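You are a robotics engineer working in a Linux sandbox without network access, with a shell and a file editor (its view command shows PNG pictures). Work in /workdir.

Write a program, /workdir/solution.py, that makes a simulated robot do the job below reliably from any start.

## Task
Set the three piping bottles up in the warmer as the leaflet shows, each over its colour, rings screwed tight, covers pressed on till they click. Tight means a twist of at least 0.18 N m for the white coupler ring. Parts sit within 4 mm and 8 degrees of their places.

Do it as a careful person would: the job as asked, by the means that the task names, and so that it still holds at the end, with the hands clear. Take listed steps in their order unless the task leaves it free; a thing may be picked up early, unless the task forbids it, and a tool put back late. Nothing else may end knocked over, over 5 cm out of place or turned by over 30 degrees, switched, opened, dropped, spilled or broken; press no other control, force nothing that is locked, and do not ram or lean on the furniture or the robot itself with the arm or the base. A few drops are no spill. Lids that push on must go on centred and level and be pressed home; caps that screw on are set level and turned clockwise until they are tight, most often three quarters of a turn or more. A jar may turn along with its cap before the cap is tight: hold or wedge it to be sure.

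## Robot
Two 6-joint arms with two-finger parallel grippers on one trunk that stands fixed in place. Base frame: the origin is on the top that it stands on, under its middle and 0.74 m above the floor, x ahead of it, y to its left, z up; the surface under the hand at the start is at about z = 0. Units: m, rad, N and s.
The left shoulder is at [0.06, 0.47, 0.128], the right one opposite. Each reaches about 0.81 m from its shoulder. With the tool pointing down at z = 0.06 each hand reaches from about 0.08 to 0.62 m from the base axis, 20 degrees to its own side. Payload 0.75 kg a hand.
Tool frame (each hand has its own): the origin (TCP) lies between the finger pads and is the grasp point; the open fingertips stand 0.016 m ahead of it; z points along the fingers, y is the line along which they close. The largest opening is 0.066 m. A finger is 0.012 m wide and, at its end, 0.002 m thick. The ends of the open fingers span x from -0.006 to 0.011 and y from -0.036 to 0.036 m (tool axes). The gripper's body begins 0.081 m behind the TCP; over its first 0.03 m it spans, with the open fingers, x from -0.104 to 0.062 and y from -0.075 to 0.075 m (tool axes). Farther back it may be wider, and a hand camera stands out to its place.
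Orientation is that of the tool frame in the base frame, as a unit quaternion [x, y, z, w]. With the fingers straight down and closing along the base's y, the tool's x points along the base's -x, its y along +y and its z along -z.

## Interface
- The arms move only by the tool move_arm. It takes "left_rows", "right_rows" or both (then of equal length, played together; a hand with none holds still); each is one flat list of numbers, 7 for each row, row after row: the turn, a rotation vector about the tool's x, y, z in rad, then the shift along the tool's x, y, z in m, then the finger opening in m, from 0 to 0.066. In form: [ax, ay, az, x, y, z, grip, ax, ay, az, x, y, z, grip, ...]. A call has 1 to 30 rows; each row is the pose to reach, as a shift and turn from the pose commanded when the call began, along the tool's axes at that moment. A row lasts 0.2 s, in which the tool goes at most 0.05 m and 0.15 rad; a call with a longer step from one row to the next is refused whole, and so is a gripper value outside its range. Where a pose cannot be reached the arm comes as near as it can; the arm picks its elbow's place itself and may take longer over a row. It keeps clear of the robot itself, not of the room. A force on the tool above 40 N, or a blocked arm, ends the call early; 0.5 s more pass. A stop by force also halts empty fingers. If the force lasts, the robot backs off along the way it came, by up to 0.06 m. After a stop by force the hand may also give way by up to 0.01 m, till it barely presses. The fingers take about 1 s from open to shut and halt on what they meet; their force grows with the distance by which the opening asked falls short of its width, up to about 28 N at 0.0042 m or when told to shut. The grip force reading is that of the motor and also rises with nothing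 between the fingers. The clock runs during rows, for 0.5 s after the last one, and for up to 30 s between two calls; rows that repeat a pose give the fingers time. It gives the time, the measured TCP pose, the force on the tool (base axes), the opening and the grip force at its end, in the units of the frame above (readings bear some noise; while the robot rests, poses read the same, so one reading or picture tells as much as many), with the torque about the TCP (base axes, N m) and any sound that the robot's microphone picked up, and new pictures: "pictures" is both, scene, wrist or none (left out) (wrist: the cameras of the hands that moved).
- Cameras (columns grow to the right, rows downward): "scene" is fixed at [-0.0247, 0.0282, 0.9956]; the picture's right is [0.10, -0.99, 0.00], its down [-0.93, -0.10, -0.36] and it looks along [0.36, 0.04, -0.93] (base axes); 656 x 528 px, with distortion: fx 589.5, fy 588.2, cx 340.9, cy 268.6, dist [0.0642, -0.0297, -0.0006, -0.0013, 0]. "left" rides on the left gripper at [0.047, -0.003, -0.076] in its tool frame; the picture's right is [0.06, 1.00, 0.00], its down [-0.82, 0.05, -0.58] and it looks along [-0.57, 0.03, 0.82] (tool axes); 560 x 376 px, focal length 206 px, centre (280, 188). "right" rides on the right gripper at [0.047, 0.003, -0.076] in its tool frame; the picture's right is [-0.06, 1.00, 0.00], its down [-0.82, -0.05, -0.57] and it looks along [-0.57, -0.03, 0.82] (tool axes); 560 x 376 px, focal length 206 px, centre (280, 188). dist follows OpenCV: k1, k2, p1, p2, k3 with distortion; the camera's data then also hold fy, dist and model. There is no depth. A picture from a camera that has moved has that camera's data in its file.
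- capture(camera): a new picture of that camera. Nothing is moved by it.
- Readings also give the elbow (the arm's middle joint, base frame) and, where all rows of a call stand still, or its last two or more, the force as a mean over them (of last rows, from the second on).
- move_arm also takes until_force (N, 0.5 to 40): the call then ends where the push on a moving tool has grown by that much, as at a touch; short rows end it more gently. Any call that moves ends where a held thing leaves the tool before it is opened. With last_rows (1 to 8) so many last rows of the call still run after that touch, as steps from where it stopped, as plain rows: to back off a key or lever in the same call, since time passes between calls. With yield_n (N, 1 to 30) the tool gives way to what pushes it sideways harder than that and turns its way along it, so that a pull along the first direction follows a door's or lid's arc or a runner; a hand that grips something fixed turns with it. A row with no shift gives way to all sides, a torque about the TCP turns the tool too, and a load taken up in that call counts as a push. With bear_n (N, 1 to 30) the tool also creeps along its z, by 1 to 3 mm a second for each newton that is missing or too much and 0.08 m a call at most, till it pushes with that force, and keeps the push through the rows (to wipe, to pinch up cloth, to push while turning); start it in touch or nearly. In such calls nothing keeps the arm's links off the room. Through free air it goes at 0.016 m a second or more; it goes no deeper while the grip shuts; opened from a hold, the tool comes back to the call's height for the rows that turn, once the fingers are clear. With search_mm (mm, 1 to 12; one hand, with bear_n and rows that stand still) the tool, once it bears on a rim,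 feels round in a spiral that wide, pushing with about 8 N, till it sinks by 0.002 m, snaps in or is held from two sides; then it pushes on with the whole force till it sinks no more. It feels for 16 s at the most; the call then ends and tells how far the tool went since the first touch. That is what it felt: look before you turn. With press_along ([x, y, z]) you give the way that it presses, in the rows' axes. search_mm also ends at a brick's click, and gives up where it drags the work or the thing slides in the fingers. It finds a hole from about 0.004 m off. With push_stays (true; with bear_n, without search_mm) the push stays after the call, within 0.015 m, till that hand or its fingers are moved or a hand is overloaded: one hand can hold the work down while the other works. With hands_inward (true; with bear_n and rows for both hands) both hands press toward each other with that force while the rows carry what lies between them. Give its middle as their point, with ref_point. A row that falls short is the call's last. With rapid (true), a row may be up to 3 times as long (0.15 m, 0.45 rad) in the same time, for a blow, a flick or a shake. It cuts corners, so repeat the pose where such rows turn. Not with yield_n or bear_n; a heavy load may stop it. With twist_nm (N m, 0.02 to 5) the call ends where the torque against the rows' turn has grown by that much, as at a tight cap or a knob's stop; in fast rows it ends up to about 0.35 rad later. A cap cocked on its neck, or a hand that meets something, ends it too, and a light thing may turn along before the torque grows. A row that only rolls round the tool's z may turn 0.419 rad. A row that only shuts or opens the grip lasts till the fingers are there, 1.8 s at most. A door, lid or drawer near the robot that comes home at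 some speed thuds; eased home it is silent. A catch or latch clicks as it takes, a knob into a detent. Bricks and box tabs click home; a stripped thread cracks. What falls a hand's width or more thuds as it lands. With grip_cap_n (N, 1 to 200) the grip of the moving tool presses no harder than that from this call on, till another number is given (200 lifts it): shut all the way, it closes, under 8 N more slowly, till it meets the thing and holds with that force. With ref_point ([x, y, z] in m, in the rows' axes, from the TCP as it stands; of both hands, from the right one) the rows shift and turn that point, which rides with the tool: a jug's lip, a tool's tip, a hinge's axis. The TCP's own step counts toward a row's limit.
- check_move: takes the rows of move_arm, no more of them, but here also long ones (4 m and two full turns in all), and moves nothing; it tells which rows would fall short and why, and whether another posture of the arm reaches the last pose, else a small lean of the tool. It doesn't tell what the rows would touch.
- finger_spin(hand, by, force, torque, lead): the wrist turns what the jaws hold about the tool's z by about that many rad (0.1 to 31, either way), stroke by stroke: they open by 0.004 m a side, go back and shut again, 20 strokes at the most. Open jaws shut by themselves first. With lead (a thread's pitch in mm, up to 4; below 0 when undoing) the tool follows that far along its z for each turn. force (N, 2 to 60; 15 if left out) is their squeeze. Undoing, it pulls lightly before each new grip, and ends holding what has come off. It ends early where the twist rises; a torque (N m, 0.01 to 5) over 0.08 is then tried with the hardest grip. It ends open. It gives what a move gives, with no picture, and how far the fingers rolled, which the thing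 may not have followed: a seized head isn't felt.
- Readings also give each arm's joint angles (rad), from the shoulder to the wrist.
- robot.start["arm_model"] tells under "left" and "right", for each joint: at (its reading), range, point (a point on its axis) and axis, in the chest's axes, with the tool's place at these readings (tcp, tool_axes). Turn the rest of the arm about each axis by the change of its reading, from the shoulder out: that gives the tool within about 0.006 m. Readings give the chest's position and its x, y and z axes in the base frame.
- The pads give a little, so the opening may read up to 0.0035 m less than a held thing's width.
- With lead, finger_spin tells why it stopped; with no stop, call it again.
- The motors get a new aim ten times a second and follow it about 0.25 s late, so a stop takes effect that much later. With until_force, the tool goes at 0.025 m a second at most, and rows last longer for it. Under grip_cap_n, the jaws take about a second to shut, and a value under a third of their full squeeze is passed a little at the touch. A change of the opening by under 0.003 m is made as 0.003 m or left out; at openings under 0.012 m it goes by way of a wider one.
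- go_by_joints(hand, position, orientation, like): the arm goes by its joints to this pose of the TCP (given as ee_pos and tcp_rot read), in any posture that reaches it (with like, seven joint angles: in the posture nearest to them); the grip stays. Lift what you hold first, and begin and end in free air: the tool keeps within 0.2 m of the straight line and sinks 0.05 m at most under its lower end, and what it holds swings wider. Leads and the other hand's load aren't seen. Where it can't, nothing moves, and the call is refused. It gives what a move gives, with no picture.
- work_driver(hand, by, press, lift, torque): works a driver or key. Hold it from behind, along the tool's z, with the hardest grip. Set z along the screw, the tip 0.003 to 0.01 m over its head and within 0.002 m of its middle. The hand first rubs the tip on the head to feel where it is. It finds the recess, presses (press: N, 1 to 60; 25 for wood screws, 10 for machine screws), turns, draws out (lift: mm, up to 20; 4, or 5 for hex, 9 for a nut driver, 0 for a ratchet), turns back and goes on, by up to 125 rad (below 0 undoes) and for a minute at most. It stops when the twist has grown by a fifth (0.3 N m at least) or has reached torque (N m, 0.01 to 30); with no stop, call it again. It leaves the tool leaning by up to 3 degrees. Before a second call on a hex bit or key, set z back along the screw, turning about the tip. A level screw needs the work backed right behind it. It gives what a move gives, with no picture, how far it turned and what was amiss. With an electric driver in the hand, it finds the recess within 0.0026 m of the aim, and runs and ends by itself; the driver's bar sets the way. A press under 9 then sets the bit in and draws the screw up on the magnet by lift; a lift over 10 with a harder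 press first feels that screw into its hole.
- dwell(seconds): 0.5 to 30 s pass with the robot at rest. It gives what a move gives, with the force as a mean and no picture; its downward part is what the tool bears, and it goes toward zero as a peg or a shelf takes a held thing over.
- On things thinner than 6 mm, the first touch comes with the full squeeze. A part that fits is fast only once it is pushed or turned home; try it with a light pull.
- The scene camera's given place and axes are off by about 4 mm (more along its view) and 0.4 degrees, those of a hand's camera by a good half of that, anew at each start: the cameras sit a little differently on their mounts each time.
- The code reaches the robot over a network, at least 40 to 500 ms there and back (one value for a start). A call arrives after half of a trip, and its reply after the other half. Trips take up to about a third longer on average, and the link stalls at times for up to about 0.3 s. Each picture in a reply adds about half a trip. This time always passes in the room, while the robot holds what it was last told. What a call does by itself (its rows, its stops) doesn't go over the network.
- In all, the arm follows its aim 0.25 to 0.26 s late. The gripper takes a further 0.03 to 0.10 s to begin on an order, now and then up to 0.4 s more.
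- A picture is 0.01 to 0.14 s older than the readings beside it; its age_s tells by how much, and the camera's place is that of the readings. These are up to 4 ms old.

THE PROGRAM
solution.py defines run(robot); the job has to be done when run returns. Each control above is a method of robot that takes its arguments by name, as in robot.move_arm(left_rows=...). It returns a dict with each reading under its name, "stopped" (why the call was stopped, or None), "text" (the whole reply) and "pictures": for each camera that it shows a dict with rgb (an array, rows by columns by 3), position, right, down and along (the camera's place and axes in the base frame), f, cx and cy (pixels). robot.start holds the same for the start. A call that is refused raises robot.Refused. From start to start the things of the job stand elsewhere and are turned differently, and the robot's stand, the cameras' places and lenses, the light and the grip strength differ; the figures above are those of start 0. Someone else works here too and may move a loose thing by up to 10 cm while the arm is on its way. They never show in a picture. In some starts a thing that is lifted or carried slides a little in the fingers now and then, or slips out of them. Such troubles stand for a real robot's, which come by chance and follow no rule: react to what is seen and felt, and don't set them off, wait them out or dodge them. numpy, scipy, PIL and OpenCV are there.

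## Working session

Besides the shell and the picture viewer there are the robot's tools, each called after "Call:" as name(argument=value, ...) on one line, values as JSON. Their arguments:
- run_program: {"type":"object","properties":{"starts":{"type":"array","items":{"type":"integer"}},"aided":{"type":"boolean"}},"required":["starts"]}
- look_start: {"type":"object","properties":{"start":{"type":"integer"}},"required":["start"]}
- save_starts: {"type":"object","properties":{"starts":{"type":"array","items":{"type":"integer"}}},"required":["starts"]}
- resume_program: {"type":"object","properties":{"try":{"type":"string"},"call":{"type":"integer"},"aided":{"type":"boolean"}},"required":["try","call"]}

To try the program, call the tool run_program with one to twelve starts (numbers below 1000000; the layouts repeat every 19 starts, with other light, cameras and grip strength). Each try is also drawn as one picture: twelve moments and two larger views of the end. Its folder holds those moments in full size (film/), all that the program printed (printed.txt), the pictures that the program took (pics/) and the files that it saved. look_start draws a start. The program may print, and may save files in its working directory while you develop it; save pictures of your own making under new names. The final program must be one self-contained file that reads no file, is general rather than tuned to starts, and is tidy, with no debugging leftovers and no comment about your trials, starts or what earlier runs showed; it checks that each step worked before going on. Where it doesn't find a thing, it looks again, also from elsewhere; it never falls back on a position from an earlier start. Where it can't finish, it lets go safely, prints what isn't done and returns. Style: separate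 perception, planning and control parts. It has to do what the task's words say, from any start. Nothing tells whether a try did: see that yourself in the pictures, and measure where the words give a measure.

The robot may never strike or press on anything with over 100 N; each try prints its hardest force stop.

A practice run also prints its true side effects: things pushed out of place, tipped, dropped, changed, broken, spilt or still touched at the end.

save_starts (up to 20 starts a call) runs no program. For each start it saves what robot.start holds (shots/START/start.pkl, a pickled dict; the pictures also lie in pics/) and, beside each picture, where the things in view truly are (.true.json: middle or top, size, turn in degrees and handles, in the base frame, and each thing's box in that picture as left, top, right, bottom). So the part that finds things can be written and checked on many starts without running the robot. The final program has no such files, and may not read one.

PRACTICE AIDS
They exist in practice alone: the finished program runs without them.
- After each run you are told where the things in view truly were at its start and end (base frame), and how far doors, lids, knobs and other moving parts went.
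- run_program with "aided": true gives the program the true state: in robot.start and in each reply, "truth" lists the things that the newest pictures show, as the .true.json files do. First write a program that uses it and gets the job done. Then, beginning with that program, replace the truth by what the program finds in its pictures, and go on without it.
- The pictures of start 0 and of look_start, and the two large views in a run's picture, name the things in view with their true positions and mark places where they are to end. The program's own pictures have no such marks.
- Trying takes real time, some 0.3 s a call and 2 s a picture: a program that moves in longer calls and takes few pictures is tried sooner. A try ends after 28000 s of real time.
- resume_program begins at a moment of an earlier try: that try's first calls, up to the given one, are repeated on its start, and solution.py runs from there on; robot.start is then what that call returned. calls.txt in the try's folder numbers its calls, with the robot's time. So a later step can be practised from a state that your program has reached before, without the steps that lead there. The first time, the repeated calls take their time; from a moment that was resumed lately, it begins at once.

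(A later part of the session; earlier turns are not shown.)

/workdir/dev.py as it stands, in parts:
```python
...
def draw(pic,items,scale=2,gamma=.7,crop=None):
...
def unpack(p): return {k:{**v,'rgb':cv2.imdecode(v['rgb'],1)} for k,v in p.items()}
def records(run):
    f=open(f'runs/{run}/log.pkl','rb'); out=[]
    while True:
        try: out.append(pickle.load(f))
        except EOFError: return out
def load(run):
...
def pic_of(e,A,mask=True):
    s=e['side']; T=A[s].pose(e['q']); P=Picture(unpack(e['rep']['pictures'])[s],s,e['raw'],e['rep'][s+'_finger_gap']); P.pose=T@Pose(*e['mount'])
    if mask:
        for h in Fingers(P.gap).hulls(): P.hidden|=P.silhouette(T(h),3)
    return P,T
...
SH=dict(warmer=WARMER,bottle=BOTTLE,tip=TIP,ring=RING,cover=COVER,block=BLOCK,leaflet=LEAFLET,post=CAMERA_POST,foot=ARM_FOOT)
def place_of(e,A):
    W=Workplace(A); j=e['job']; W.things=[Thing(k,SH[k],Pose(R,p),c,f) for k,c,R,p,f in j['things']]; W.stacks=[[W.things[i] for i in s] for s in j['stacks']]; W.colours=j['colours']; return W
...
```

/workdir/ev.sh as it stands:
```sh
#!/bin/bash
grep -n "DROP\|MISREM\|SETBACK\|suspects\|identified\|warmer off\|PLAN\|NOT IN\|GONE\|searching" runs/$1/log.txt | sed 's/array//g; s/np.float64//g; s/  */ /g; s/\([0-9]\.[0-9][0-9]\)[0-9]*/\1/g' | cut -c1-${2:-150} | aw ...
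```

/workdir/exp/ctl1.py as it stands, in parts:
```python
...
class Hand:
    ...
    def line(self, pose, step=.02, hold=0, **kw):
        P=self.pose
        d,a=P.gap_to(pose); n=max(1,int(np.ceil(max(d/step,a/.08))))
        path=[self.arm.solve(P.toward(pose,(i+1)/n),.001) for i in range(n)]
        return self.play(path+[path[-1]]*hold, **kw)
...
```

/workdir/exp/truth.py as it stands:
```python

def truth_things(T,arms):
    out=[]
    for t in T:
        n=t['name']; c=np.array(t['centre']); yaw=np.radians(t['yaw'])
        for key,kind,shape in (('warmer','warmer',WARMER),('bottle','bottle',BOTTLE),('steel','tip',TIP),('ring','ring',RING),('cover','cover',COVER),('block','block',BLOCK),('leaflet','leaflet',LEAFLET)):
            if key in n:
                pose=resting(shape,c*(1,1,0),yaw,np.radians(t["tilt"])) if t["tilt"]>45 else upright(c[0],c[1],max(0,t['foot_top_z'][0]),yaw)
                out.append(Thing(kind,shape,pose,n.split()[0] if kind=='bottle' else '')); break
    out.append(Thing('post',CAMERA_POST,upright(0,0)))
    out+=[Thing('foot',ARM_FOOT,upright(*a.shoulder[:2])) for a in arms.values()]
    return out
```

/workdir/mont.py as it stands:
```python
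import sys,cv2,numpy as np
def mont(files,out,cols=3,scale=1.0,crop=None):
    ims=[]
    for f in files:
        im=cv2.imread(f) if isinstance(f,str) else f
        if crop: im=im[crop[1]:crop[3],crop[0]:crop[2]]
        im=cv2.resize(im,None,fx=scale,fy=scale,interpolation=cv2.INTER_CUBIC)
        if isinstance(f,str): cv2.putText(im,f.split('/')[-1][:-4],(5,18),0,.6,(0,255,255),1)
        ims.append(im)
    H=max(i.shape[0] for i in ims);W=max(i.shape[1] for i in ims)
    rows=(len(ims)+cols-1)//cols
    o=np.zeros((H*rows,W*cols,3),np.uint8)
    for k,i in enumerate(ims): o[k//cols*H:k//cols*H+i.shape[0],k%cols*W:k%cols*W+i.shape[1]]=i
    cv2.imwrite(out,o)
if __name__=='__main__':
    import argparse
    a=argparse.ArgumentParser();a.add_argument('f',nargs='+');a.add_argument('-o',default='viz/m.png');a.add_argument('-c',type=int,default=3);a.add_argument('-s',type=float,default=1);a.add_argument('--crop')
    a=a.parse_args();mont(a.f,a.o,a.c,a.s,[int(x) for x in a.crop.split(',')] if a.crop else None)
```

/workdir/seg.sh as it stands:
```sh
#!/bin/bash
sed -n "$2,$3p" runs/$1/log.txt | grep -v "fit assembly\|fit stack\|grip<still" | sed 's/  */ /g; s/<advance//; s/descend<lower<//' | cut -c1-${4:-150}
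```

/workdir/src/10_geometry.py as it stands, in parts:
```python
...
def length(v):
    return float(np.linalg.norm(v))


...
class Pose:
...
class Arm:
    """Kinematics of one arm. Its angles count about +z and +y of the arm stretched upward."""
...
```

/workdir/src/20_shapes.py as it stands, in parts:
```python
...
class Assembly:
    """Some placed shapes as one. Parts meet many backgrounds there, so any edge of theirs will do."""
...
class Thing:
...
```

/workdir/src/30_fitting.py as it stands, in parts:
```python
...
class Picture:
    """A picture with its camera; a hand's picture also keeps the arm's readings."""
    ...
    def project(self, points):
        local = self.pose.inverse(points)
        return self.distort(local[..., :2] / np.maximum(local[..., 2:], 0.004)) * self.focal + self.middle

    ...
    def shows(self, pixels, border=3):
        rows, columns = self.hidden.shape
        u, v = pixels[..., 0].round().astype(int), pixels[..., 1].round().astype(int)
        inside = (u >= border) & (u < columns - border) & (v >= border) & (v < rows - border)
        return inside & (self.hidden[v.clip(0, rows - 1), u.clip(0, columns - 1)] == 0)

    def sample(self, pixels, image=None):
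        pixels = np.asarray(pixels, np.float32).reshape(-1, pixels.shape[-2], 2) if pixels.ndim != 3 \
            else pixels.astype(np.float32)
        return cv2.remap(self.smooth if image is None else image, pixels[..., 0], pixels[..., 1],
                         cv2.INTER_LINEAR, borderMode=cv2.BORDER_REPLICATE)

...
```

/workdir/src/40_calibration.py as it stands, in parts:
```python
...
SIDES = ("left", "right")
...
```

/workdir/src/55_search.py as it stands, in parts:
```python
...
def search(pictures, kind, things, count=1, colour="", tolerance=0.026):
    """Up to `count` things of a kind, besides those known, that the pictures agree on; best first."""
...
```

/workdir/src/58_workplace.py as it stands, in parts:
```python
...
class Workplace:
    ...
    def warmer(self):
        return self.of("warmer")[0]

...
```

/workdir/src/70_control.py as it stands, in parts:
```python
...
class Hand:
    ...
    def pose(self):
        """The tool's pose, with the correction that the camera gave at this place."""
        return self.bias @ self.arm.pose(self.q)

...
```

```bash
cd /workdir && ./seg.sh 023_start120 413 470; echo ......; ./seg.sh 023_start120 919 970 | tail -22
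```

```text
PLAN tip [194.7 157.6 7.9] left slot 0 cost 2.1 lean 41
175 park<go<approach r t=472 [ 160. -732.9 265.2] F [2.6, -4.5, 2.6] Tz 0.0 gap 0.0364 
176 go<approach<take l t=476 [197.4 165. 64.2] F [-0.8, -1.6, 2.3] Tz 0.14 gap 0.0395 | tip [191 159 9] y55.0 t107
 fit recognised tip 0.79 n=0 [-0. -0.1 -0. ] [-0. -0. -0.6]
 fit tip 0.68 n=188 [ 0. -0. -0.] [-0. -0.1 0. ]
 miss [28.2 -8.8 33.2]
177 descend<close_in<take l t=478 [193.7 159.8 44.3] F [0.6, -0.7, 2.1] Tz 0.13 gap 0.0395 | tip [191 159 9] y55.0 t107
 fit tip 0.72 n=188 [-0.3 1.1 0.4] [0.2 0.3 2.1]
 miss [16.1 -1. 17.5]
178 descend<close_in<take l t=480 [191.5 158.3 20.7] F [-0.5, -1.4, 1.5] Tz 0.14 gap 0.0395 | tip [191 159 9] y55.0 t107
 fit tip 0.81 n=170 [-0.3 -0.5 0.7] [ 0.2 0.2 -0.6]
 miss [-0.5 1.2 -0.3]
179 grip<pick_up<take l t=481 [191.2 159.1 20.1] F [0.5, 0.1, 0.8] Tz -0.1 gap 0.0395 
180 grip<pick_up<take l t=482 [191.4 158.3 20.5] F [-0.2, -0.3, 0.8] Tz -0.01 gap 0.0175 
181 glide<rise<pick_up l t=484 [189.2 158.7 75.9] F [1.1, 0.1, -4.0] Tz -0.14 gap 0.0175 | tip [189 158 64] y55.0 t107
 fit held near 0.80 n=89 [-0.5 0.2 0.8] [1.1 1.9 0.6]
 hold vs plan [-0.5 -0.1 -1.2] [-0.1 2.3 -0.1]
182 go<approach<carry l t=490 [485.1 145.4 164.6] F [1.0, -0.4, 1.0] Tz -0.12 gap 0.0175 | tip [477 136 162] y154.0 t3
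 fit held near 0.89 n=88 [0.2 0.3 0. ] [ 0. 0.5 -0. ]
183 lower l t=492 [483.6 148.5 144.7] F [-0.6, -1.2, 0.4] Tz 0.0 gap 0.0175 | tip [475 138 145] y154.0 t3
 fit held near 0.84 n=86 [-0.2 -0.1 0.1] [-0.4 0.5 0. ]
 at 0.032 [-1.4 0. -7.4] [-0. 1. -0.]
184 lower l t=494 [484.4 147.7 139.9] F [2.0, -0.8, 1.6] Tz -0.11 gap 0.0175 | tip [476 138 142] y154.0 t3
 fit held near 0.84 n=84 [0. 0.1 0.1] [-0.1 0.2 -0. ]
 at 0.019 [0.2 0.1 3.3] [-0.4 0. 0. ]
185 lower l t=496 [484.9 147.8 133.9] F [-0.4, 0.3, 1.5] Tz -0.11 gap 0.0175 | tip [475 139 134] y154.0 t3
 fit held near 0.84 n=85 [-0.1 0. 0.2] [-0.3 0.3 -0. ]
 at 0.011 [0.3 1. 6.2] [-0.5 0.4 0. ]
186 lower l t=499 [485.2 146.8 121.5] F [-2.1, 1.5, 5.9] Tz -0.17 gap 0.0175 | tip [475 137 120] y154.0 t4
 fit held near 0.83 n=85 [0. 0.1 0.1] [-0.1 0.1 0. ]
 fit held far 0.88 n=85 [0.1 0.3 0.3] [-0.1 0.2 -0. ]
 at -0.0015 [-0.3 1.7 5.8] [-0.4 -0.1 -0. ]
 MET A RIM
187 glide<rise<insert l t=500 [486.6 147.8 135.2] F [2.2, -0.7, -3.0] Tz 0.14 gap 0.0175 
188 lower l t=502 [488.9 145.4 144.3] F [-0.6, 0.3, -2.0] Tz 0.17 gap 0.0175 | tip [477 135 141] y153.0 t4
 fit held near 0.86 n=84 [0.1 0. 0. ] [ 0. -0.3 -0. ]
 at 0.019 [ 2.6 -1.3 7.1] [-0.2 -1. 0. ]
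189 lower l t=504 [485.8 146. 125.4] F [-0.2, 1.8, 2.4] Tz -0.14 gap 0.0175 | tip [474 137 122] y154.0 t4
 fit held near 0.85 n=85 [-0.1 -0.1 0. ] [-0.3 0.3 0. ]
 at 0.011 [ 0.3 0.5 -4.5] [-0.3 0.8 0. ]
190 lower l t=506 [486.7 146.6 122.7] F [2.8, 1.9, 9.3] Tz -0.19 gap 0.0175 | tip [474 137 120] y154.0 t1
 fit held near 0.91 n=84 [ 0.1 0.2 -0.1] [-0.9 0.5 -0. ]
......
 hold vs plan [ 0.9 -0.1 -0.2] [-0. 2.6 0.4]
398 go<approach<carry r t=1095 [474.7 126. 170.6] F [10.3, 10.5, -0.6] Tz 0.08 gap 0.0175 | tip [475 138 170] y-26.0 t2
 fit held near 0.74 n=86 [-0.1 -0.3 0.1] [0. 0.2 0. ]
 fit held far 0.80 n=86 [-0.2 -0.8 0.7] [0.1 0.3 0. ]
399 lower r t=1098 [476.3 126.4 153.2] F [1.6, 1.1, 2.4] Tz 0.16 gap 0.0175 | tip [476 140 153] y-26.0 t2
 fit held near 0.82 n=84 [-0.1 -0.3 0.1] [-0.3 0.1 -0. ]
 at 0.032 [0.4 0.3 0.7] [-0.1 0.1 -0. ]
400 lower r t=1100 [476.8 126.1 136.4] F [1.7, 1.7, 1.9] Tz 0.12 gap 0.0175 | tip [476 139 138] y-26.0 t2
 fit held near 0.79 n=86 [-0. -0.1 0.2] [-0.1 0.1 -0. ]
 at 0.019 [ 0.5 0.7 -3.4] [-0.2 -0. -0. ]
401 lower r t=1102 [475.9 127.6 126. ] F [1.2, 0.9, 1.3] Tz 0.13 gap 0.0175 | tip [475 140 132] y-26.0 t2
 fit held near 0.76 n=83 [-0. -0.4 0.3] [-0.3 -0.1 0. ]
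 at 0.011 [-0.5 0.9 -0.4] [-0.2 -0.1 -0. ]
402 lower r t=1105 [477.7 126.2 117.6] F [1.1, 0.1, 2.1] Tz 0.14 gap 0.0175 | tip [476 139 122] y-26.0 t2
 fit held near 0.72 n=84 [-0. -0. 0.2] [ 0. -0.1 -0. ]
 at -0.0015 [ 0.3 -0.6 3.4] [-0.1 -0.1 0. ]
403 grip<release<put_in r t=1106 [476.3 126.8 117.4] F [-1.3, 0.0, -0.8] Tz -0.11 gap 0.0175 
404 grip<release<put_in r t=1107 [476.3 126.8 117.4] F [-2.1, -1.0, -0.6] Tz -0.14 gap 0.0356 
405 glide<rise<withdraw r t=1109 [479.9 125.5 147.1] F [1.0, 0.0, -3.0] Tz -0.1 gap 0.0356 | tip [475 139 120] y-26.0 t0
 fit snug tip 0.76 n=143 [-0.1 -0.4 -0.4] [ 0.7 0. -0. ]
 fit free tip 0.76 n=143 [-0.1 -0.5 -0.1] [1.2 0.1 0. ]
406 glide<rise<withdraw r t=1111 [481.1 124. 174.7] F [0.1, 0.3, -2.5] Tz -0.1 gap 0.0356 
```

```bash
cd /workdir && sed -n 428,462p runs/023_start120/log.txt | grep "fit assembly\|fit stack\|^[0-9]" | sed 's/  */ /g' | cut -c1-120; python3 - <<'EOF'
from dev import *
L,A=load('023_start120'); ims=[]
for n in (182,183,184,186):
    e=L[n]; P,T=pic_of(e,A); P.pose=Pose(*e['job']['hands'][e['side']][4])@P.pose; W=place_of(e,A)
    whole=Assembly([(t.shape,t.pose) for t in [W.warmer,*W.seated]],W.warmer.pose); f=[f for f in e['fits'] if f[0]=='assembly'][-1]
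    ims.append(draw(P,[(whole,Pose(f[1],f[2]))],scale=1.3))
mont(ims,'viz/m.png',2)
EOF
```

```text
182 go<approach<carry l t=490 [485.1 145.4 164.6] F [1.0, -0.4, 1.0] Tz -0.12 gap 0.0175 | tip [477 136 162] y154.0 t3
 fit assembly 0.71 n=511 [-0.4 -1.1 2.7] [-0. -0. 1.2]
 fit stack 0.83 n=136 [-0.1 -0.3 -0.4] [ 0.1 -0.1 -0. ]
183 descend<lower<lower l t=492 [483.6 148.5 144.7] F [-0.6, -1.2, 0.4] Tz 0.0 gap 0.0175 | tip [475 138 145] y154.0 t3
 fit assembly 0.68 n=563 [-0. 0.8 1.2] [-0.4 -0.5 0.3]
 fit stack 0.78 n=82 [ 0.7 -0.5 0. ] [-0.1 -0.1 0. ]
184 descend<lower<lower l t=494 [484.4 147.7 139.9] F [2.0, -0.8, 1.6] Tz -0.11 gap 0.0175 | tip [476 138 142] y154.0 t3
 fit assembly 0.73 n=603 [-0.8 0.2 -1.3] [-0.1 -0.3 -0. ]
 fit stack 0.77 n=76 [ 0.2 -0.3 0.2] [-0. -0.1 -0. ]
185 descend<lower<lower l t=496 [484.9 147.8 133.9] F [-0.4, 0.3, 1.5] Tz -0.11 gap 0.0175 | tip [475 139 134] y154.0 t3
 fit assembly 0.73 n=592 [-0.8 -0.3 -2. ] [0. 0.4 0.1]
 fit stack 0.75 n=55 [ 0.3 -0.3 0.1] [-0. -0. -0.]
186 descend<lower<lower l t=499 [485.2 146.8 121.5] F [-2.1, 1.5, 5.9] Tz -0.17 gap 0.0175 | tip [475 137 120] y154.0 t4
 fit assembly 0.72 n=599 [-1.4 -0.4 -1.5] [ 0. 0.6 -0.2]
 fit stack 0.69 n=29 [ 1.6 -1.5 -0.1] [ 0.1 -0. -0. ]
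187 glide<rise<insert l t=500 [486.6 147.8 135.2] F [2.2, -0.7, -3.0] Tz 0.14 gap 0.0175 
188 descend<lower<lower l t=502 [488.9 145.4 144.3] F [-0.6, 0.3, -2.0] Tz 0.17 gap 0.0175 | tip [477 135 141] y153.0 t4
 fit assembly 0.72 n=622 [ 0.3 0.8 -0.6] [0.1 0.9 0.3]
 fit stack 0.80 n=69 [-0.6 0.7 -0.2] [ 0.1 -0.1 -0. ]
189 descend<lower<lower l t=504 [485.8 146. 125.4] F [-0.2, 1.8, 2.4] Tz -0.14 gap 0.0175 | tip [474 137 122] y154.0 t4
```

View /workdir/viz/m.png

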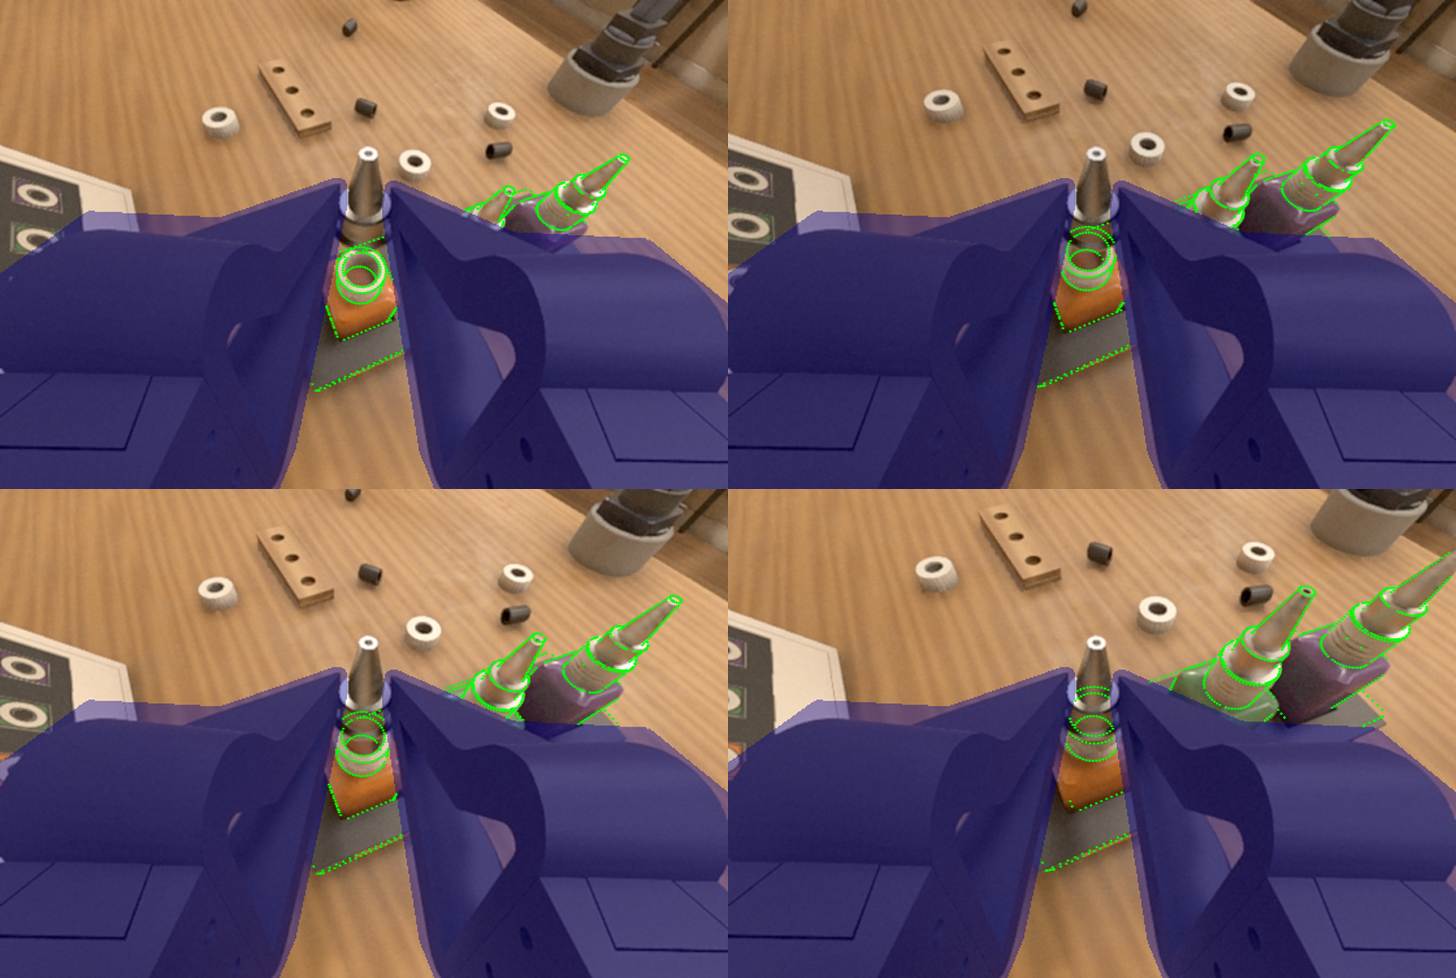

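```bash
cd /workdir && cat > t_z.py <<'EOF'
import glob,re,sys,collections,numpy as np
R=collections.defaultdict(list)
for f in sorted(sum((glob.glob(f'runs/{p}*/log.txt') for p in sys.argv[1:]),[])):
    kind=lean=None; tr=None; seen=0
    for l in open(f):
        if l.startswith('PLAN'): kind=[k for k in('bottle','tip','ring','cover') if k in l][0]; lean=int(float(l.split()[-1])); seen=0
        elif l[:1].isdigit():
            m=re.search(r'\| (\w+) \[(.*?)\] y\S+ t(\d+)',l); tr=m and (m.group(1),int(m.group(2).split()[2]),int(m.group(3)))
        elif re.match(r'\s+at -0.00',l):
            v=[float(x) for x in re.findall(r'-?\d+\.\d*',l)]
            if not seen: R[kind].append((round(v[3]+v[0]*1e3,1),lean,tr[1:] if tr and tr[0]==kind else None,f.split('/')[1][9:]))
            seen=1
for k,v in R.items():
    z=np.array([x[0] for x in v]); print(k,len(v),'pct',np.percentile(z,[0,10,50,90,97,100]).round(1),'top',sorted(v,key=lambda x:-x[0])[:7])
EOF
python3 t_z.py 020 021; python3 t_z.py 023
```

```text
bottle 57 pct [-0.7 -0.4  0.4  1.1  2.3  3.1] top [(3.1, 0, (63, 1), '76'), (2.8, 0, (64, 1), '94'), (2.0, 12, (61, 1), '81'), (1.8, 0, (62, 0), '82'), (1.3, 12, (61, 1), '94'), (1.1, 25, (60, 1), '91'), (1.1, 24, (60, 1), '92')]
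tip 56 pct [-1.9 -1.   0.1  1.5  2.1  2.9] top [(2.9, -12, (120, 1), '90'), (2.7, 35, (122, 1), '94'), (1.8, 35, (120, 1), '86'), (1.7, -12, (120, 0), '81'), (1.6, 0, (120, 0), '85'), (1.5, 12, (120, 1), '82'), (1.5, 0, (120, 1), '90')]
ring 54 pct [-2.4 -1.   0.2  3.1  7.2  7.7] top [(7.7, 24, None, '91'), (7.4, 24, None, '91'), (7.1, 45, (115, 2), '78'), (6.9, 0, None, '79'), (6.3, 24, None, '87'), (3.6, -12, None, '80'), (1.9, 12, None, '85')]
cover 54 pct [-1.4 -1.1  1.2  3.8  4.6  5. ] top [(5.0, 45, (133, 1), '83'), (4.7, 25, (134, 1), '76'), (4.5, 25, (134, 2), '82'), (4.1, 45, (133, 1), '93'), (4.0, 35, (133, 1), '81'), (3.8, 25, (133, 2), '77'), (3.8, 35, (133, 1), '79')]
bottle 24 pct [-0.6 -0.2  0.4  0.8  1.6  3. ] top [(3.0, -24, (63, 0), '115'), (1.0, 0, (61, 1), '115'), (0.8, 0, (60, 2), '116'), (0.8, 12, (60, 0), '118'), (0.7, 24, (61, 0), '119'), (0.7, 12, (60, 1), '119'), (0.6, 0, (60, 1), '120')]
tip 25 pct [-2.2 -0.8  1.2  3.5  4.3  4.3] top [(4.3, 41, (120, 4), '120'), (4.3, 41, (120, 4), '120'), (3.6, 41, (120, 3), '120'), (3.4, 45, (124, 4), '120'), (3.4, 42, (120, 4), '121'), (3.1, 42, (124, 2), '115'), (2.4, 35, (124, 3), '117')]
ring 18 pct [-2.2 -0.8  0.1  1.5  2.8  3.7] top [(3.7, -35, None, '114'), (1.9, 45, None, '121'), (1.3, 45, None, '116'), (0.7, 0, None, '116'), (0.5, 45, None, '120'), (0.4, 24, None, '115'), (0.3, -26, None, '114')]
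cover 11 pct [-1.4 -1.2  0.8  2.4  3.2  3.6] top [(3.6, 25, (134, 2), '120'), (2.4, 25, (134, 1), '114'), (2.3, 45, (132, 0), '116'), (2.3, 45, (133, 1), '120'), (2.1, 25, (134, 2), '120'), (0.8, -35, (135, 2), '114'), (0.0, -35, (135, 2), '116')]
```

```bash
cd /workdir && ./ev.sh 023_start118 130 | sed -n '/DROP.*ring/,$p' | head -40; n=$(grep -n "DROP.*ring" runs/023_start118/log.txt | head -1 | cut -d: -f1); ./seg.sh 023_start118 $n $((n+3))
```

```text
723:DROP OVER SEAT ring
727:SETBACK the left arm was stopped: FUMBLED: the held thing left the tool
732:SETBACK the left arm was stopped: stopped in row 10 (left hand): the force on the tool passed its limit at 40 N (the readings 
740:SETBACK the left arm was stopped: stopped in row 3 (left hand): the force on the tool passed its limit at 54 N (the readings a
747:SETBACK the left arm was stopped: stopped in row 2 (left hand): the force on the tool passed its limit at 60 N (the readings a
755:SETBACK the left arm was stopped: stopped in row 3 (left hand): the force on the tool passed its limit at 54 N (the readings a
762:SETBACK the left arm was stopped: stopped in row 2 (left hand): the force on the tool passed its limit at 46 N (the readings a
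769:SETBACK the left arm was stopped: stopped in row 2 (left hand): the force on the tool passed its limit at 54 N (the readings a
777:SETBACK the left arm was stopped: stopped in row 2 (left hand): the force on the tool passed its limit at 55 N (the readings a
785:SETBACK the left arm was stopped: stopped in row 3 (left hand): the force on the tool passed its limit at 57 N (the readings a
804: suspects ring (([181., -55., 0.]), 2.22) (([237., 87., 0.]), 0.57) (([210., 45., 0.]), 0.38) (([629., 589., 0.]), 0.36) (([21
808: identified ('ring', ([182.4, -53.1, 8. ]), (0.01)) 0.9
809:PLAN ring [182.4 -53.1 8. ] left slot 0 cost 0.0 lean -0
856: NOT IN PLACE
867:SETBACK the fingers did not take the ring
877: suspects ring (([231., 70., 0.]), 1.06) (([225., 117., 0.]), 0.62) (([198., 24., 0.]), 0.18)
881: identified None 0.48
892:SETBACK a ring was not found
903: suspects ring (([741., 573., 0.]), 0.36) (([ 777., -448., 0.]), 0.26) (([588., 600., 0.]), 0.23) (([ 777., -378., 0.]), 0.22)
905:SETBACK the left arm was stopped: stopped in row 13 (left hand): the arm was blocked (hand on something outside); the commande
913: suspects ring (([696., 465., 0.]), 0.73) (([645., 555., 0.]), 0.57) (([651., 483., 0.]), 0.46) (([231., 81., 0.]), 0.22) (([2
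915:SETBACK the left arm was stopped: stopped in row 12 (left hand): the force on the tool passed its limit at 40 N (the readings 
925: suspects ring (([634., 501., 0.]), 1.02) (([642., 591., 0.]), 0.52) (([654., 483., 0.]), 0.45) (([714., 477., 0.]), 0.26) (([
927:SETBACK the left arm was stopped: stopped in row 12 (left hand): the force on the tool passed its limit at 46 N (the readings 
DROP OVER SEAT ring
335 lower l t=730 [332.1 217.9 129.7] F [-0.2, -1.3, 3.5] Tz -0.05 gap 0.0356 FUMBLED: the held thing left the tool 
```

```bash
cd /workdir && python3 - <<'EOF'
from dev import *
ims=[]
G=np.stack(np.meshgrid(np.arange(1.15,-.05,-.005),np.arange(.95,-.95,-.005),[0.],indexing='ij'),-1)[:,:,0]
for run in sorted(glob.glob('runs/023*'))+sorted(glob.glob('runs/021*'))[:4]:
    L,A=load(run[5:]); P=Picture(unpack(L['scenes'][0]['scene'])['scene']); px=P.project(G)
    im=(P.sample(px)*P.shows(px,0)[...,None]).astype(np.uint8)[...,::-1].copy()
    for x in (.6,.8): cv2.line(im,(0,int((1.15-x)/.005)),(380,int((1.15-x)/.005)),(0,255,0),1)
    for y in (-.5,.5): cv2.line(im,(int((.95-y)/.005),0),(int((.95-y)/.005),240),(0,255,0),1)
    ims.append(im)
mont(ims,'viz/m.png',4)
EOF
```

```text
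(no output)
```

View /workdir/viz/m.png

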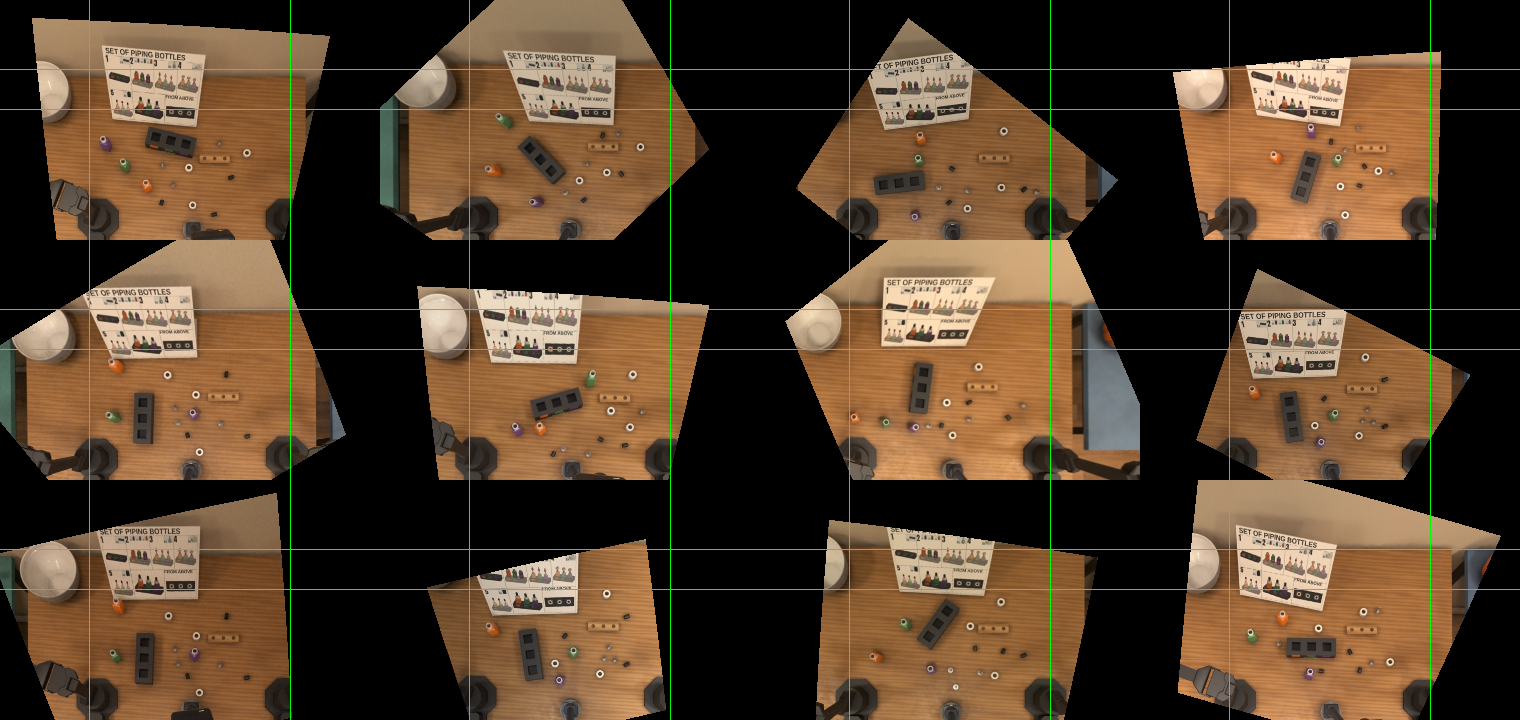

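```bash
cd /workdir && cat > t_h.py <<'EOF'
from dev import *
import collections
R=collections.defaultdict(list)
KEY=dict(tip='steel',ring='ring',cover='cover',bottle='bottle')
for f in sorted(sum((glob.glob(f'runs/{p}*/log.pkl') for p in sys.argv[1:]),[])):
    run=f.split('/')[1]; E=[r for r in records(run) if 'n' in r]; first=None; k=0
    A={s:Arm(pickle.load(open('shots/0/start.pkl','rb')),s) for s in SIDES}
    for e in E:
        h=e['job']['hands'][e['side']]
        if 'rise<pick_up' in e['tag']: first=h[3][0]; k=0; kind=e['job']['things'][h[2]][0]; usual=Thing(kind,SH[kind],Pose(*e['job']['things'][h[2]][2:4])).usual
        if 'lower' in e['tag'] and first is not None and h[3]:
            k+=1
            if k==2:
                T=A[e['side']].pose(e['q']); c=(T@Pose(*h[3]))(Z*SH[kind].height/2)
                t=[t for t in e['rep'].get('truth') or [] if KEY[kind] in t['name'] and length(np.array(t['centre'])-c)<.015]
                if t: R[kind,bool(usual)].append((int(np.degrees(np.arcsin(-T.R[2,0]))),round(float(np.degrees(length(np.cross(first[:,2],h[3][0][:,2])))),1),t[0]['tilt']))
for k,v in R.items():
    v=np.array(v); print(k,len(v),'mean corr %.1f true tilt %.1f'%(v[:,1].mean(),v[:,2].mean()))
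    for lo,hi in ((0,.7),(.7,1.5),(1.5,2.5),(2.5,90)):
        m=(v[:,1]>=lo)&(v[:,1]<hi)
        if m.any(): print('     corr',lo,hi,'n',m.sum(),'true',v[m,2].mean().round(1), v[m][:,[0,2]].astype(int).tolist() if lo>1 else '')
EOF
python3 t_h.py 020 021 023
```

```text
('bottle', True) 80 mean corr 1.0 true tilt 1.0
     corr 0 0.7 n 9 true 0.9 
     corr 0.7 1.5 n 67 true 1.0 
     corr 1.5 2.5 n 3 true 1.0 [[25, 1], [2, 1], [14, 1]]
     corr 2.5 90 n 1 true 1.0 [[2, 1]]
('tip', True) 73 mean corr 1.5 true tilt 1.5
     corr 0 0.7 n 12 true 0.3 
     corr 0.7 1.5 n 33 true 1.0 
     corr 1.5 2.5 n 13 true 2.0 [[21, 2], [9, 2], [9, 2], [47, 2], [32, 2], [22, 2], [-2, 3], [10, 2], [22, 2], [21, 2], [21, 2], [37, 2], [36, 1]]
     corr 2.5 90 n 15 true 3.1 [[8, 3], [21, 3], [21, 2], [21, 3], [9, 3], [9, 2], [9, 2], [9, 3], [8, 3], [9, 3], [-17, 7], [9, 3], [9, 3], [9, 3], [48, 3]]
('ring', True) 70 mean corr 0.8 true tilt 0.8
     corr 0 0.7 n 34 true 0.4 
     corr 0.7 1.5 n 28 true 1.0 
     corr 1.5 2.5 n 8 true 1.6 [[14, 2], [14, 2], [14, 2], [13, 2], [13, 1], [-13, 1], [13, 1], [14, 2]]
('cover', True) 64 mean corr 1.4 true tilt 1.3
     corr 0 0.7 n 5 true 0.6 
     corr 0.7 1.5 n 33 true 1.2 
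     corr 1.5 2.5 n 24 true 1.5 [[-63, 2], [-63, 1], [-53, 1], [-53, 1], [-63, 2], [-53, 2], [-53, 2], [-53, 2], [56, 1], [-53, 2], [56, 2], [-53, 2], [-43, 1], [56, 2], [-43, 1], [-53, 2], [63, 1], [-63, 1], [57, 2], [-42, 1], [-44, 1], [-63, 2], [-63, 1], [56, 1]]
     corr 2.5 90 n 2 true 2.0 [[-37, 2], [-53, 2]]
('tip', False) 8 mean corr 3.0 true tilt 2.9
     corr 1.5 2.5 n 3 true 2.3 [[-63, 2], [-62, 3], [-62, 2]]
     corr 2.5 90 n 5 true 3.2 [[-61, 4], [-61, 3], [-62, 3], [-61, 3], [-61, 3]]
('ring', False) 5 mean corr 1.6 true tilt 1.4
     corr 0 0.7 n 2 true 0.5 
     corr 1.5 2.5 n 2 true 2.0 [[-56, 2], [-47, 2]]
     corr 2.5 90 n 1 true 2.0 [[3, 2]]
('bottle', False) 1 mean corr 1.3 true tilt 1.0
     corr 0.7 1.5 n 1 true 1.0 
('cover', False) 1 mean corr 1.0 true tilt 1.0
     corr 0.7 1.5 n 1 true 1.0 
```

```bash
cd /workdir; ls; wc -l src/*.py; cat mk.sh
```

```text
__pycache__
cal.pkl
dev.py
dig.py
e1.py
e2.py
e3.py
ed.py
ev.sh
exp
ff.pkl
gl.pkl
mk.sh
mont.py
moved.py
old
pics
plot.py
runs
sag.pkl
seg.sh
shots
solution.py
src
start0
t_1.py
t_2.py
t_3.py
t_a.py
t_b.py
t_cal.py
t_cov.py
t_d0.py
t_d1.py
t_d2.py
t_f.py
t_ff.py
t_ff2.py
t_ff3.py
t_fp.py
t_g.py
t_h.py
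t_i.py
t_l.py
t_m.py
t_p.py
t_plan.py
t_r.py
t_s.py
t_s2.py
t_s3.py
t_sag.py
t_sag2.py
t_tau.py
t_u.py
t_v.py
t_w.py
t_x.py
t_z.py
viz
wviews.pkl
   166 src/10_geometry.py
   352 src/20_shapes.py
   224 src/30_fitting.py
   137 src/40_calibration.py
    52 src/50_finding.py
   256 src/55_search.py
   143 src/58_workplace.py
   360 src/60_planning.py
   151 src/70_control.py
   370 src/80_skills.py
   195 src/90_job.py
  2406 total
#!/bin/bash
cd /workdir; cat src/*.py exp/dev0.py "$@" > solution.py; python3 -m py_compile solution.py
```

```bash
cd /workdir; cat src/90_job.py
```

```text
# ----------------------------------------------------------------------------
# The job
# ----------------------------------------------------------------------------
PATIENCE = 16


class Job(Skills):
    """Surveys the table and then works through the leaflet's steps in their order."""

    def __init__(self, robot):
        super().__init__(robot)
        self.looks = itertools.count()
        self.failed, self.setback = [], None

    def look_from(self, hand, postures):
        hand.opening, pictures = 0.0 if hand.part else OPEN, []
        for q in postures:
            self.go(hand, q, look="wrist")
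            pictures.append(hand.picture())
        return pictures

    def look_around(self):
        """Pictures of the whole table, from the scene camera and, from new places, from both hands."""
        pictures, number = [], next(self.looks)
        for hand in self.hands.values():
            pictures += self.look_from(hand, survey_postures(hand.arm, number))
        self.park(hand)
        return [self.scene_picture()] + pictures

    def calibrate_cameras(self):
        for hand in self.hands.values():
            self.calibration.see_fingers(hand.picture())
            hand.grip(0.04, look="wrist")
            self.calibration.see_fingers(hand.picture())
        self.calibration.solve()

    def calibrate_arms(self, pictures):
        """Looks at the warmer from many sides; the pictures are added to those given."""
        calibration, workplace = self.calibration, self.workplace
        for hand in self.hands.values():
            for q in tour(hand.q, calibration_views(calibration, hand.side, workplace.things, 6)):
                self.go(hand, q, look="wrist")
                pictures.append(hand.picture())
                calibration.see_warmer(pictures[-1], workplace.of("bottle"), 25)
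                calibration.solve()
        self.park(hand)
        before, now = calibration.place(pictures[0]), self.scene_picture()
        trace("   sightings", [calibration.count(side) for side in SIDES], "corners", [round(float(novelty(before, now, corner)), 2) for corner in calibration.warmer(WARMER.hull[1::2])])  #dev
        if max(novelty(before, now, corner) for corner in calibration.warmer(WARMER.hull[1::2])) > 0.6:
            raise Setback("the warmer was moved while it was being measured")
        if min(calibration.count(side) for side in SIDES) < 2:
            raise Setback("the warmer was not seen well enough")
        calibration.align_scene(now, workplace.of("bottle"))

    def survey(self):
        self.workplace = workplace = Workplace(self.arms)
        calibration = self.calibration
        calibration.sightings.clear()
        self.calibrate_cameras()
        pictures = self.look_around()
        for kind in ("leaflet", "warmer"):
            if not workplace.find(pictures, kind, tolerance=0.05):
                raise Setback(f"the {kind} was not found")
        calibration.warmer = workplace.warmer.pose
        for picture in pictures[1:]:
            calibration.see_warmer(picture, [], 35)
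        calibration.solve()
        pictures = [calibration.place(picture) for picture in pictures]
        for colour in COLOURS:
            workplace.find(pictures, "bottle", colour, tolerance=0.04)
        self.calibrate_arms(pictures)
        pictures = [calibration.place(picture) for picture in pictures]
        workplace.warmer.pose, workplace.overview = calibration.warmer, pictures[0]
        workplace.things = workplace.without(*workplace.of("leaflet", "bottle"))
        workplace.find(pictures, "leaflet", tolerance=0.05)
        for colour in COLOURS:
            workplace.find(pictures, "bottle", colour)
        for kind in ("ring", "cover", "tip"):
            workplace.find(pictures, kind, count=3)
        workplace.find(pictures, "block")
        labels = read_labels(pictures, workplace.warmer, workplace.things)
        if labels is None:
            raise Setback("the warmer's colours could not be read")
        workplace.warmer.pose, workplace.colours = labels

    def retrieve(self, kind, colour):
        """Looks all over the table for a part that is missing, and then from near at the likeliest places."""
        workplace = self.workplace
        for guess in workplace.suspects(self.look_around(), kind, colour)[:3]:
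            workplace.searched.append(guess.base)
            workplace.things.append(guess)
            try:
                side, views = close_views(self.arms, guess, workplace.things)
                pictures = self.look_from(self.hands[side], tour(self.hands[side].q, views))
            finally:
                workplace.things.remove(guess)
            part = identify(pictures, guess, workplace.things)
            if part:
                return workplace.things.append(part)
        raise Setback(f"a {kind} was not found")

    def bring(self, kind, slots):
        for colour in self.workplace.missing(kind):
            return self.retrieve(kind, colour)
        plan = plan_transfer(self.arms, self.workplace, kind, slots, self.failed)
        if plan is None:
            raise Setback(f"no way was found to bring a {kind} to its place")
        trace("PLAN", plan.part.name, plan.part.centre * 1e3, plan.side, "slot", plan.slot, "cost %.1f" % plan.cost, "lean %.0f" % np.degrees(np.arcsin(-plan.take.tool.R[2, 0])))  #dev
        hand = self.hands[plan.side]
        self.failed.append(plan)
        if not self.take(plan):
            return
        if plan.slot is None:
            self.put_on_table(hand, plan.goal)
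        else:
            self.put_in(hand, plan.slot)
        self.failed.clear()

    def advance(self):
        """Does the next thing that is open."""
        if self.workplace.colours is None:
            return self.survey()
        stacks = self.workplace.stacks
        for slot, stack in enumerate(stacks):
            if stack and stack[-1].state == DOUBTFUL:
                return self.set_again(slot)
            if stack and stack[-1].state == SET:
                return self.screw(slot) if stack[-1].kind == "ring" else self.press(slot)
        level = min(len(stack) for stack in stacks)
        self.bring(STEPS[level], [slot for slot, stack in enumerate(stacks) if len(stack) == level])

    def clear_hands(self):
        """Gets the hands up and off the work; those that hold nothing are opened."""
        for hand in self.hands.values():
            part = hand.part
            if part and not self.still_holds(hand):
                self.workplace.things.remove(part)
            if not hand.part and hand.gap < 0.05:
                hand.grip(min(OPEN, hand.gap + 0.016))
            if hand.pose.p[2] < 0.2:
                hand.rise(max(STAND_OFF, 0.17 - hand.pose.p[2]))

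    def recover(self, setback):
        """Gets the hands clear and empty after a setback; what is put down then has to be seen anew."""
        self.clear_hands()
        if isinstance(setback, Displaced):
            self.workplace.follow_warmer(self.look_around())
        for hand in self.hands.values():
            part = hand.part
            if part:
                goal = plan_set_down(hand.arm, part, hand.hold, self.workplace.things)
                if goal is None:
                    raise Setback(f"there is no place to leave the {part.name}")
                self.put_on_table(hand, goal)
                self.workplace.things.remove(part)

    def attempt(self, step):
        """Runs a step, after recovering from the setback of the one before; tells whether it went well."""
        try:
            if self.setback:
                self.recover(self.setback)
            self.setback = None
            step()
        except (Setback, self.robot.Refused) as setback:
            print(f"Setback: {setback}"[:200])
            trace("SETBACK", setback)  #dev
            self.setback = setback
        return self.setback is None

    def work(self):
        """Advances till all is done, or till many attempts in a row have brought nothing."""
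        least, stalled = np.inf, 0
        while stalled < PATIENCE and self.workplace.undone():
            if max(h.reply["clock"] for h in self.hands.values()) > LIMIT[0]: break  #dev
            self.attempt(self.advance)
            left = len(self.workplace.undone())
            least, stalled = min(least, left), 0 if left < least else stalled + 1

    def finish(self):
        """Leaves the hands empty and out of the way, and tells how things stand."""
        for _ in range(4):
            if self.attempt(lambda: [self.park(hand) for hand in self.hands.values()]):
                break
        undone = self.workplace.undone()
        print("Not done: " + "; ".join(undone) if undone else "All three bottles are set up.")


def run(robot):
    job = Job(robot)
    begin(job)  #dev
    job.work()
    job.finish()
    trace("END", len(job.workplace.undone()), "cpu", time.process_time(), "rss", __import__("resource").getrusage(0).ru_maxrss // 1024)  #dev
```

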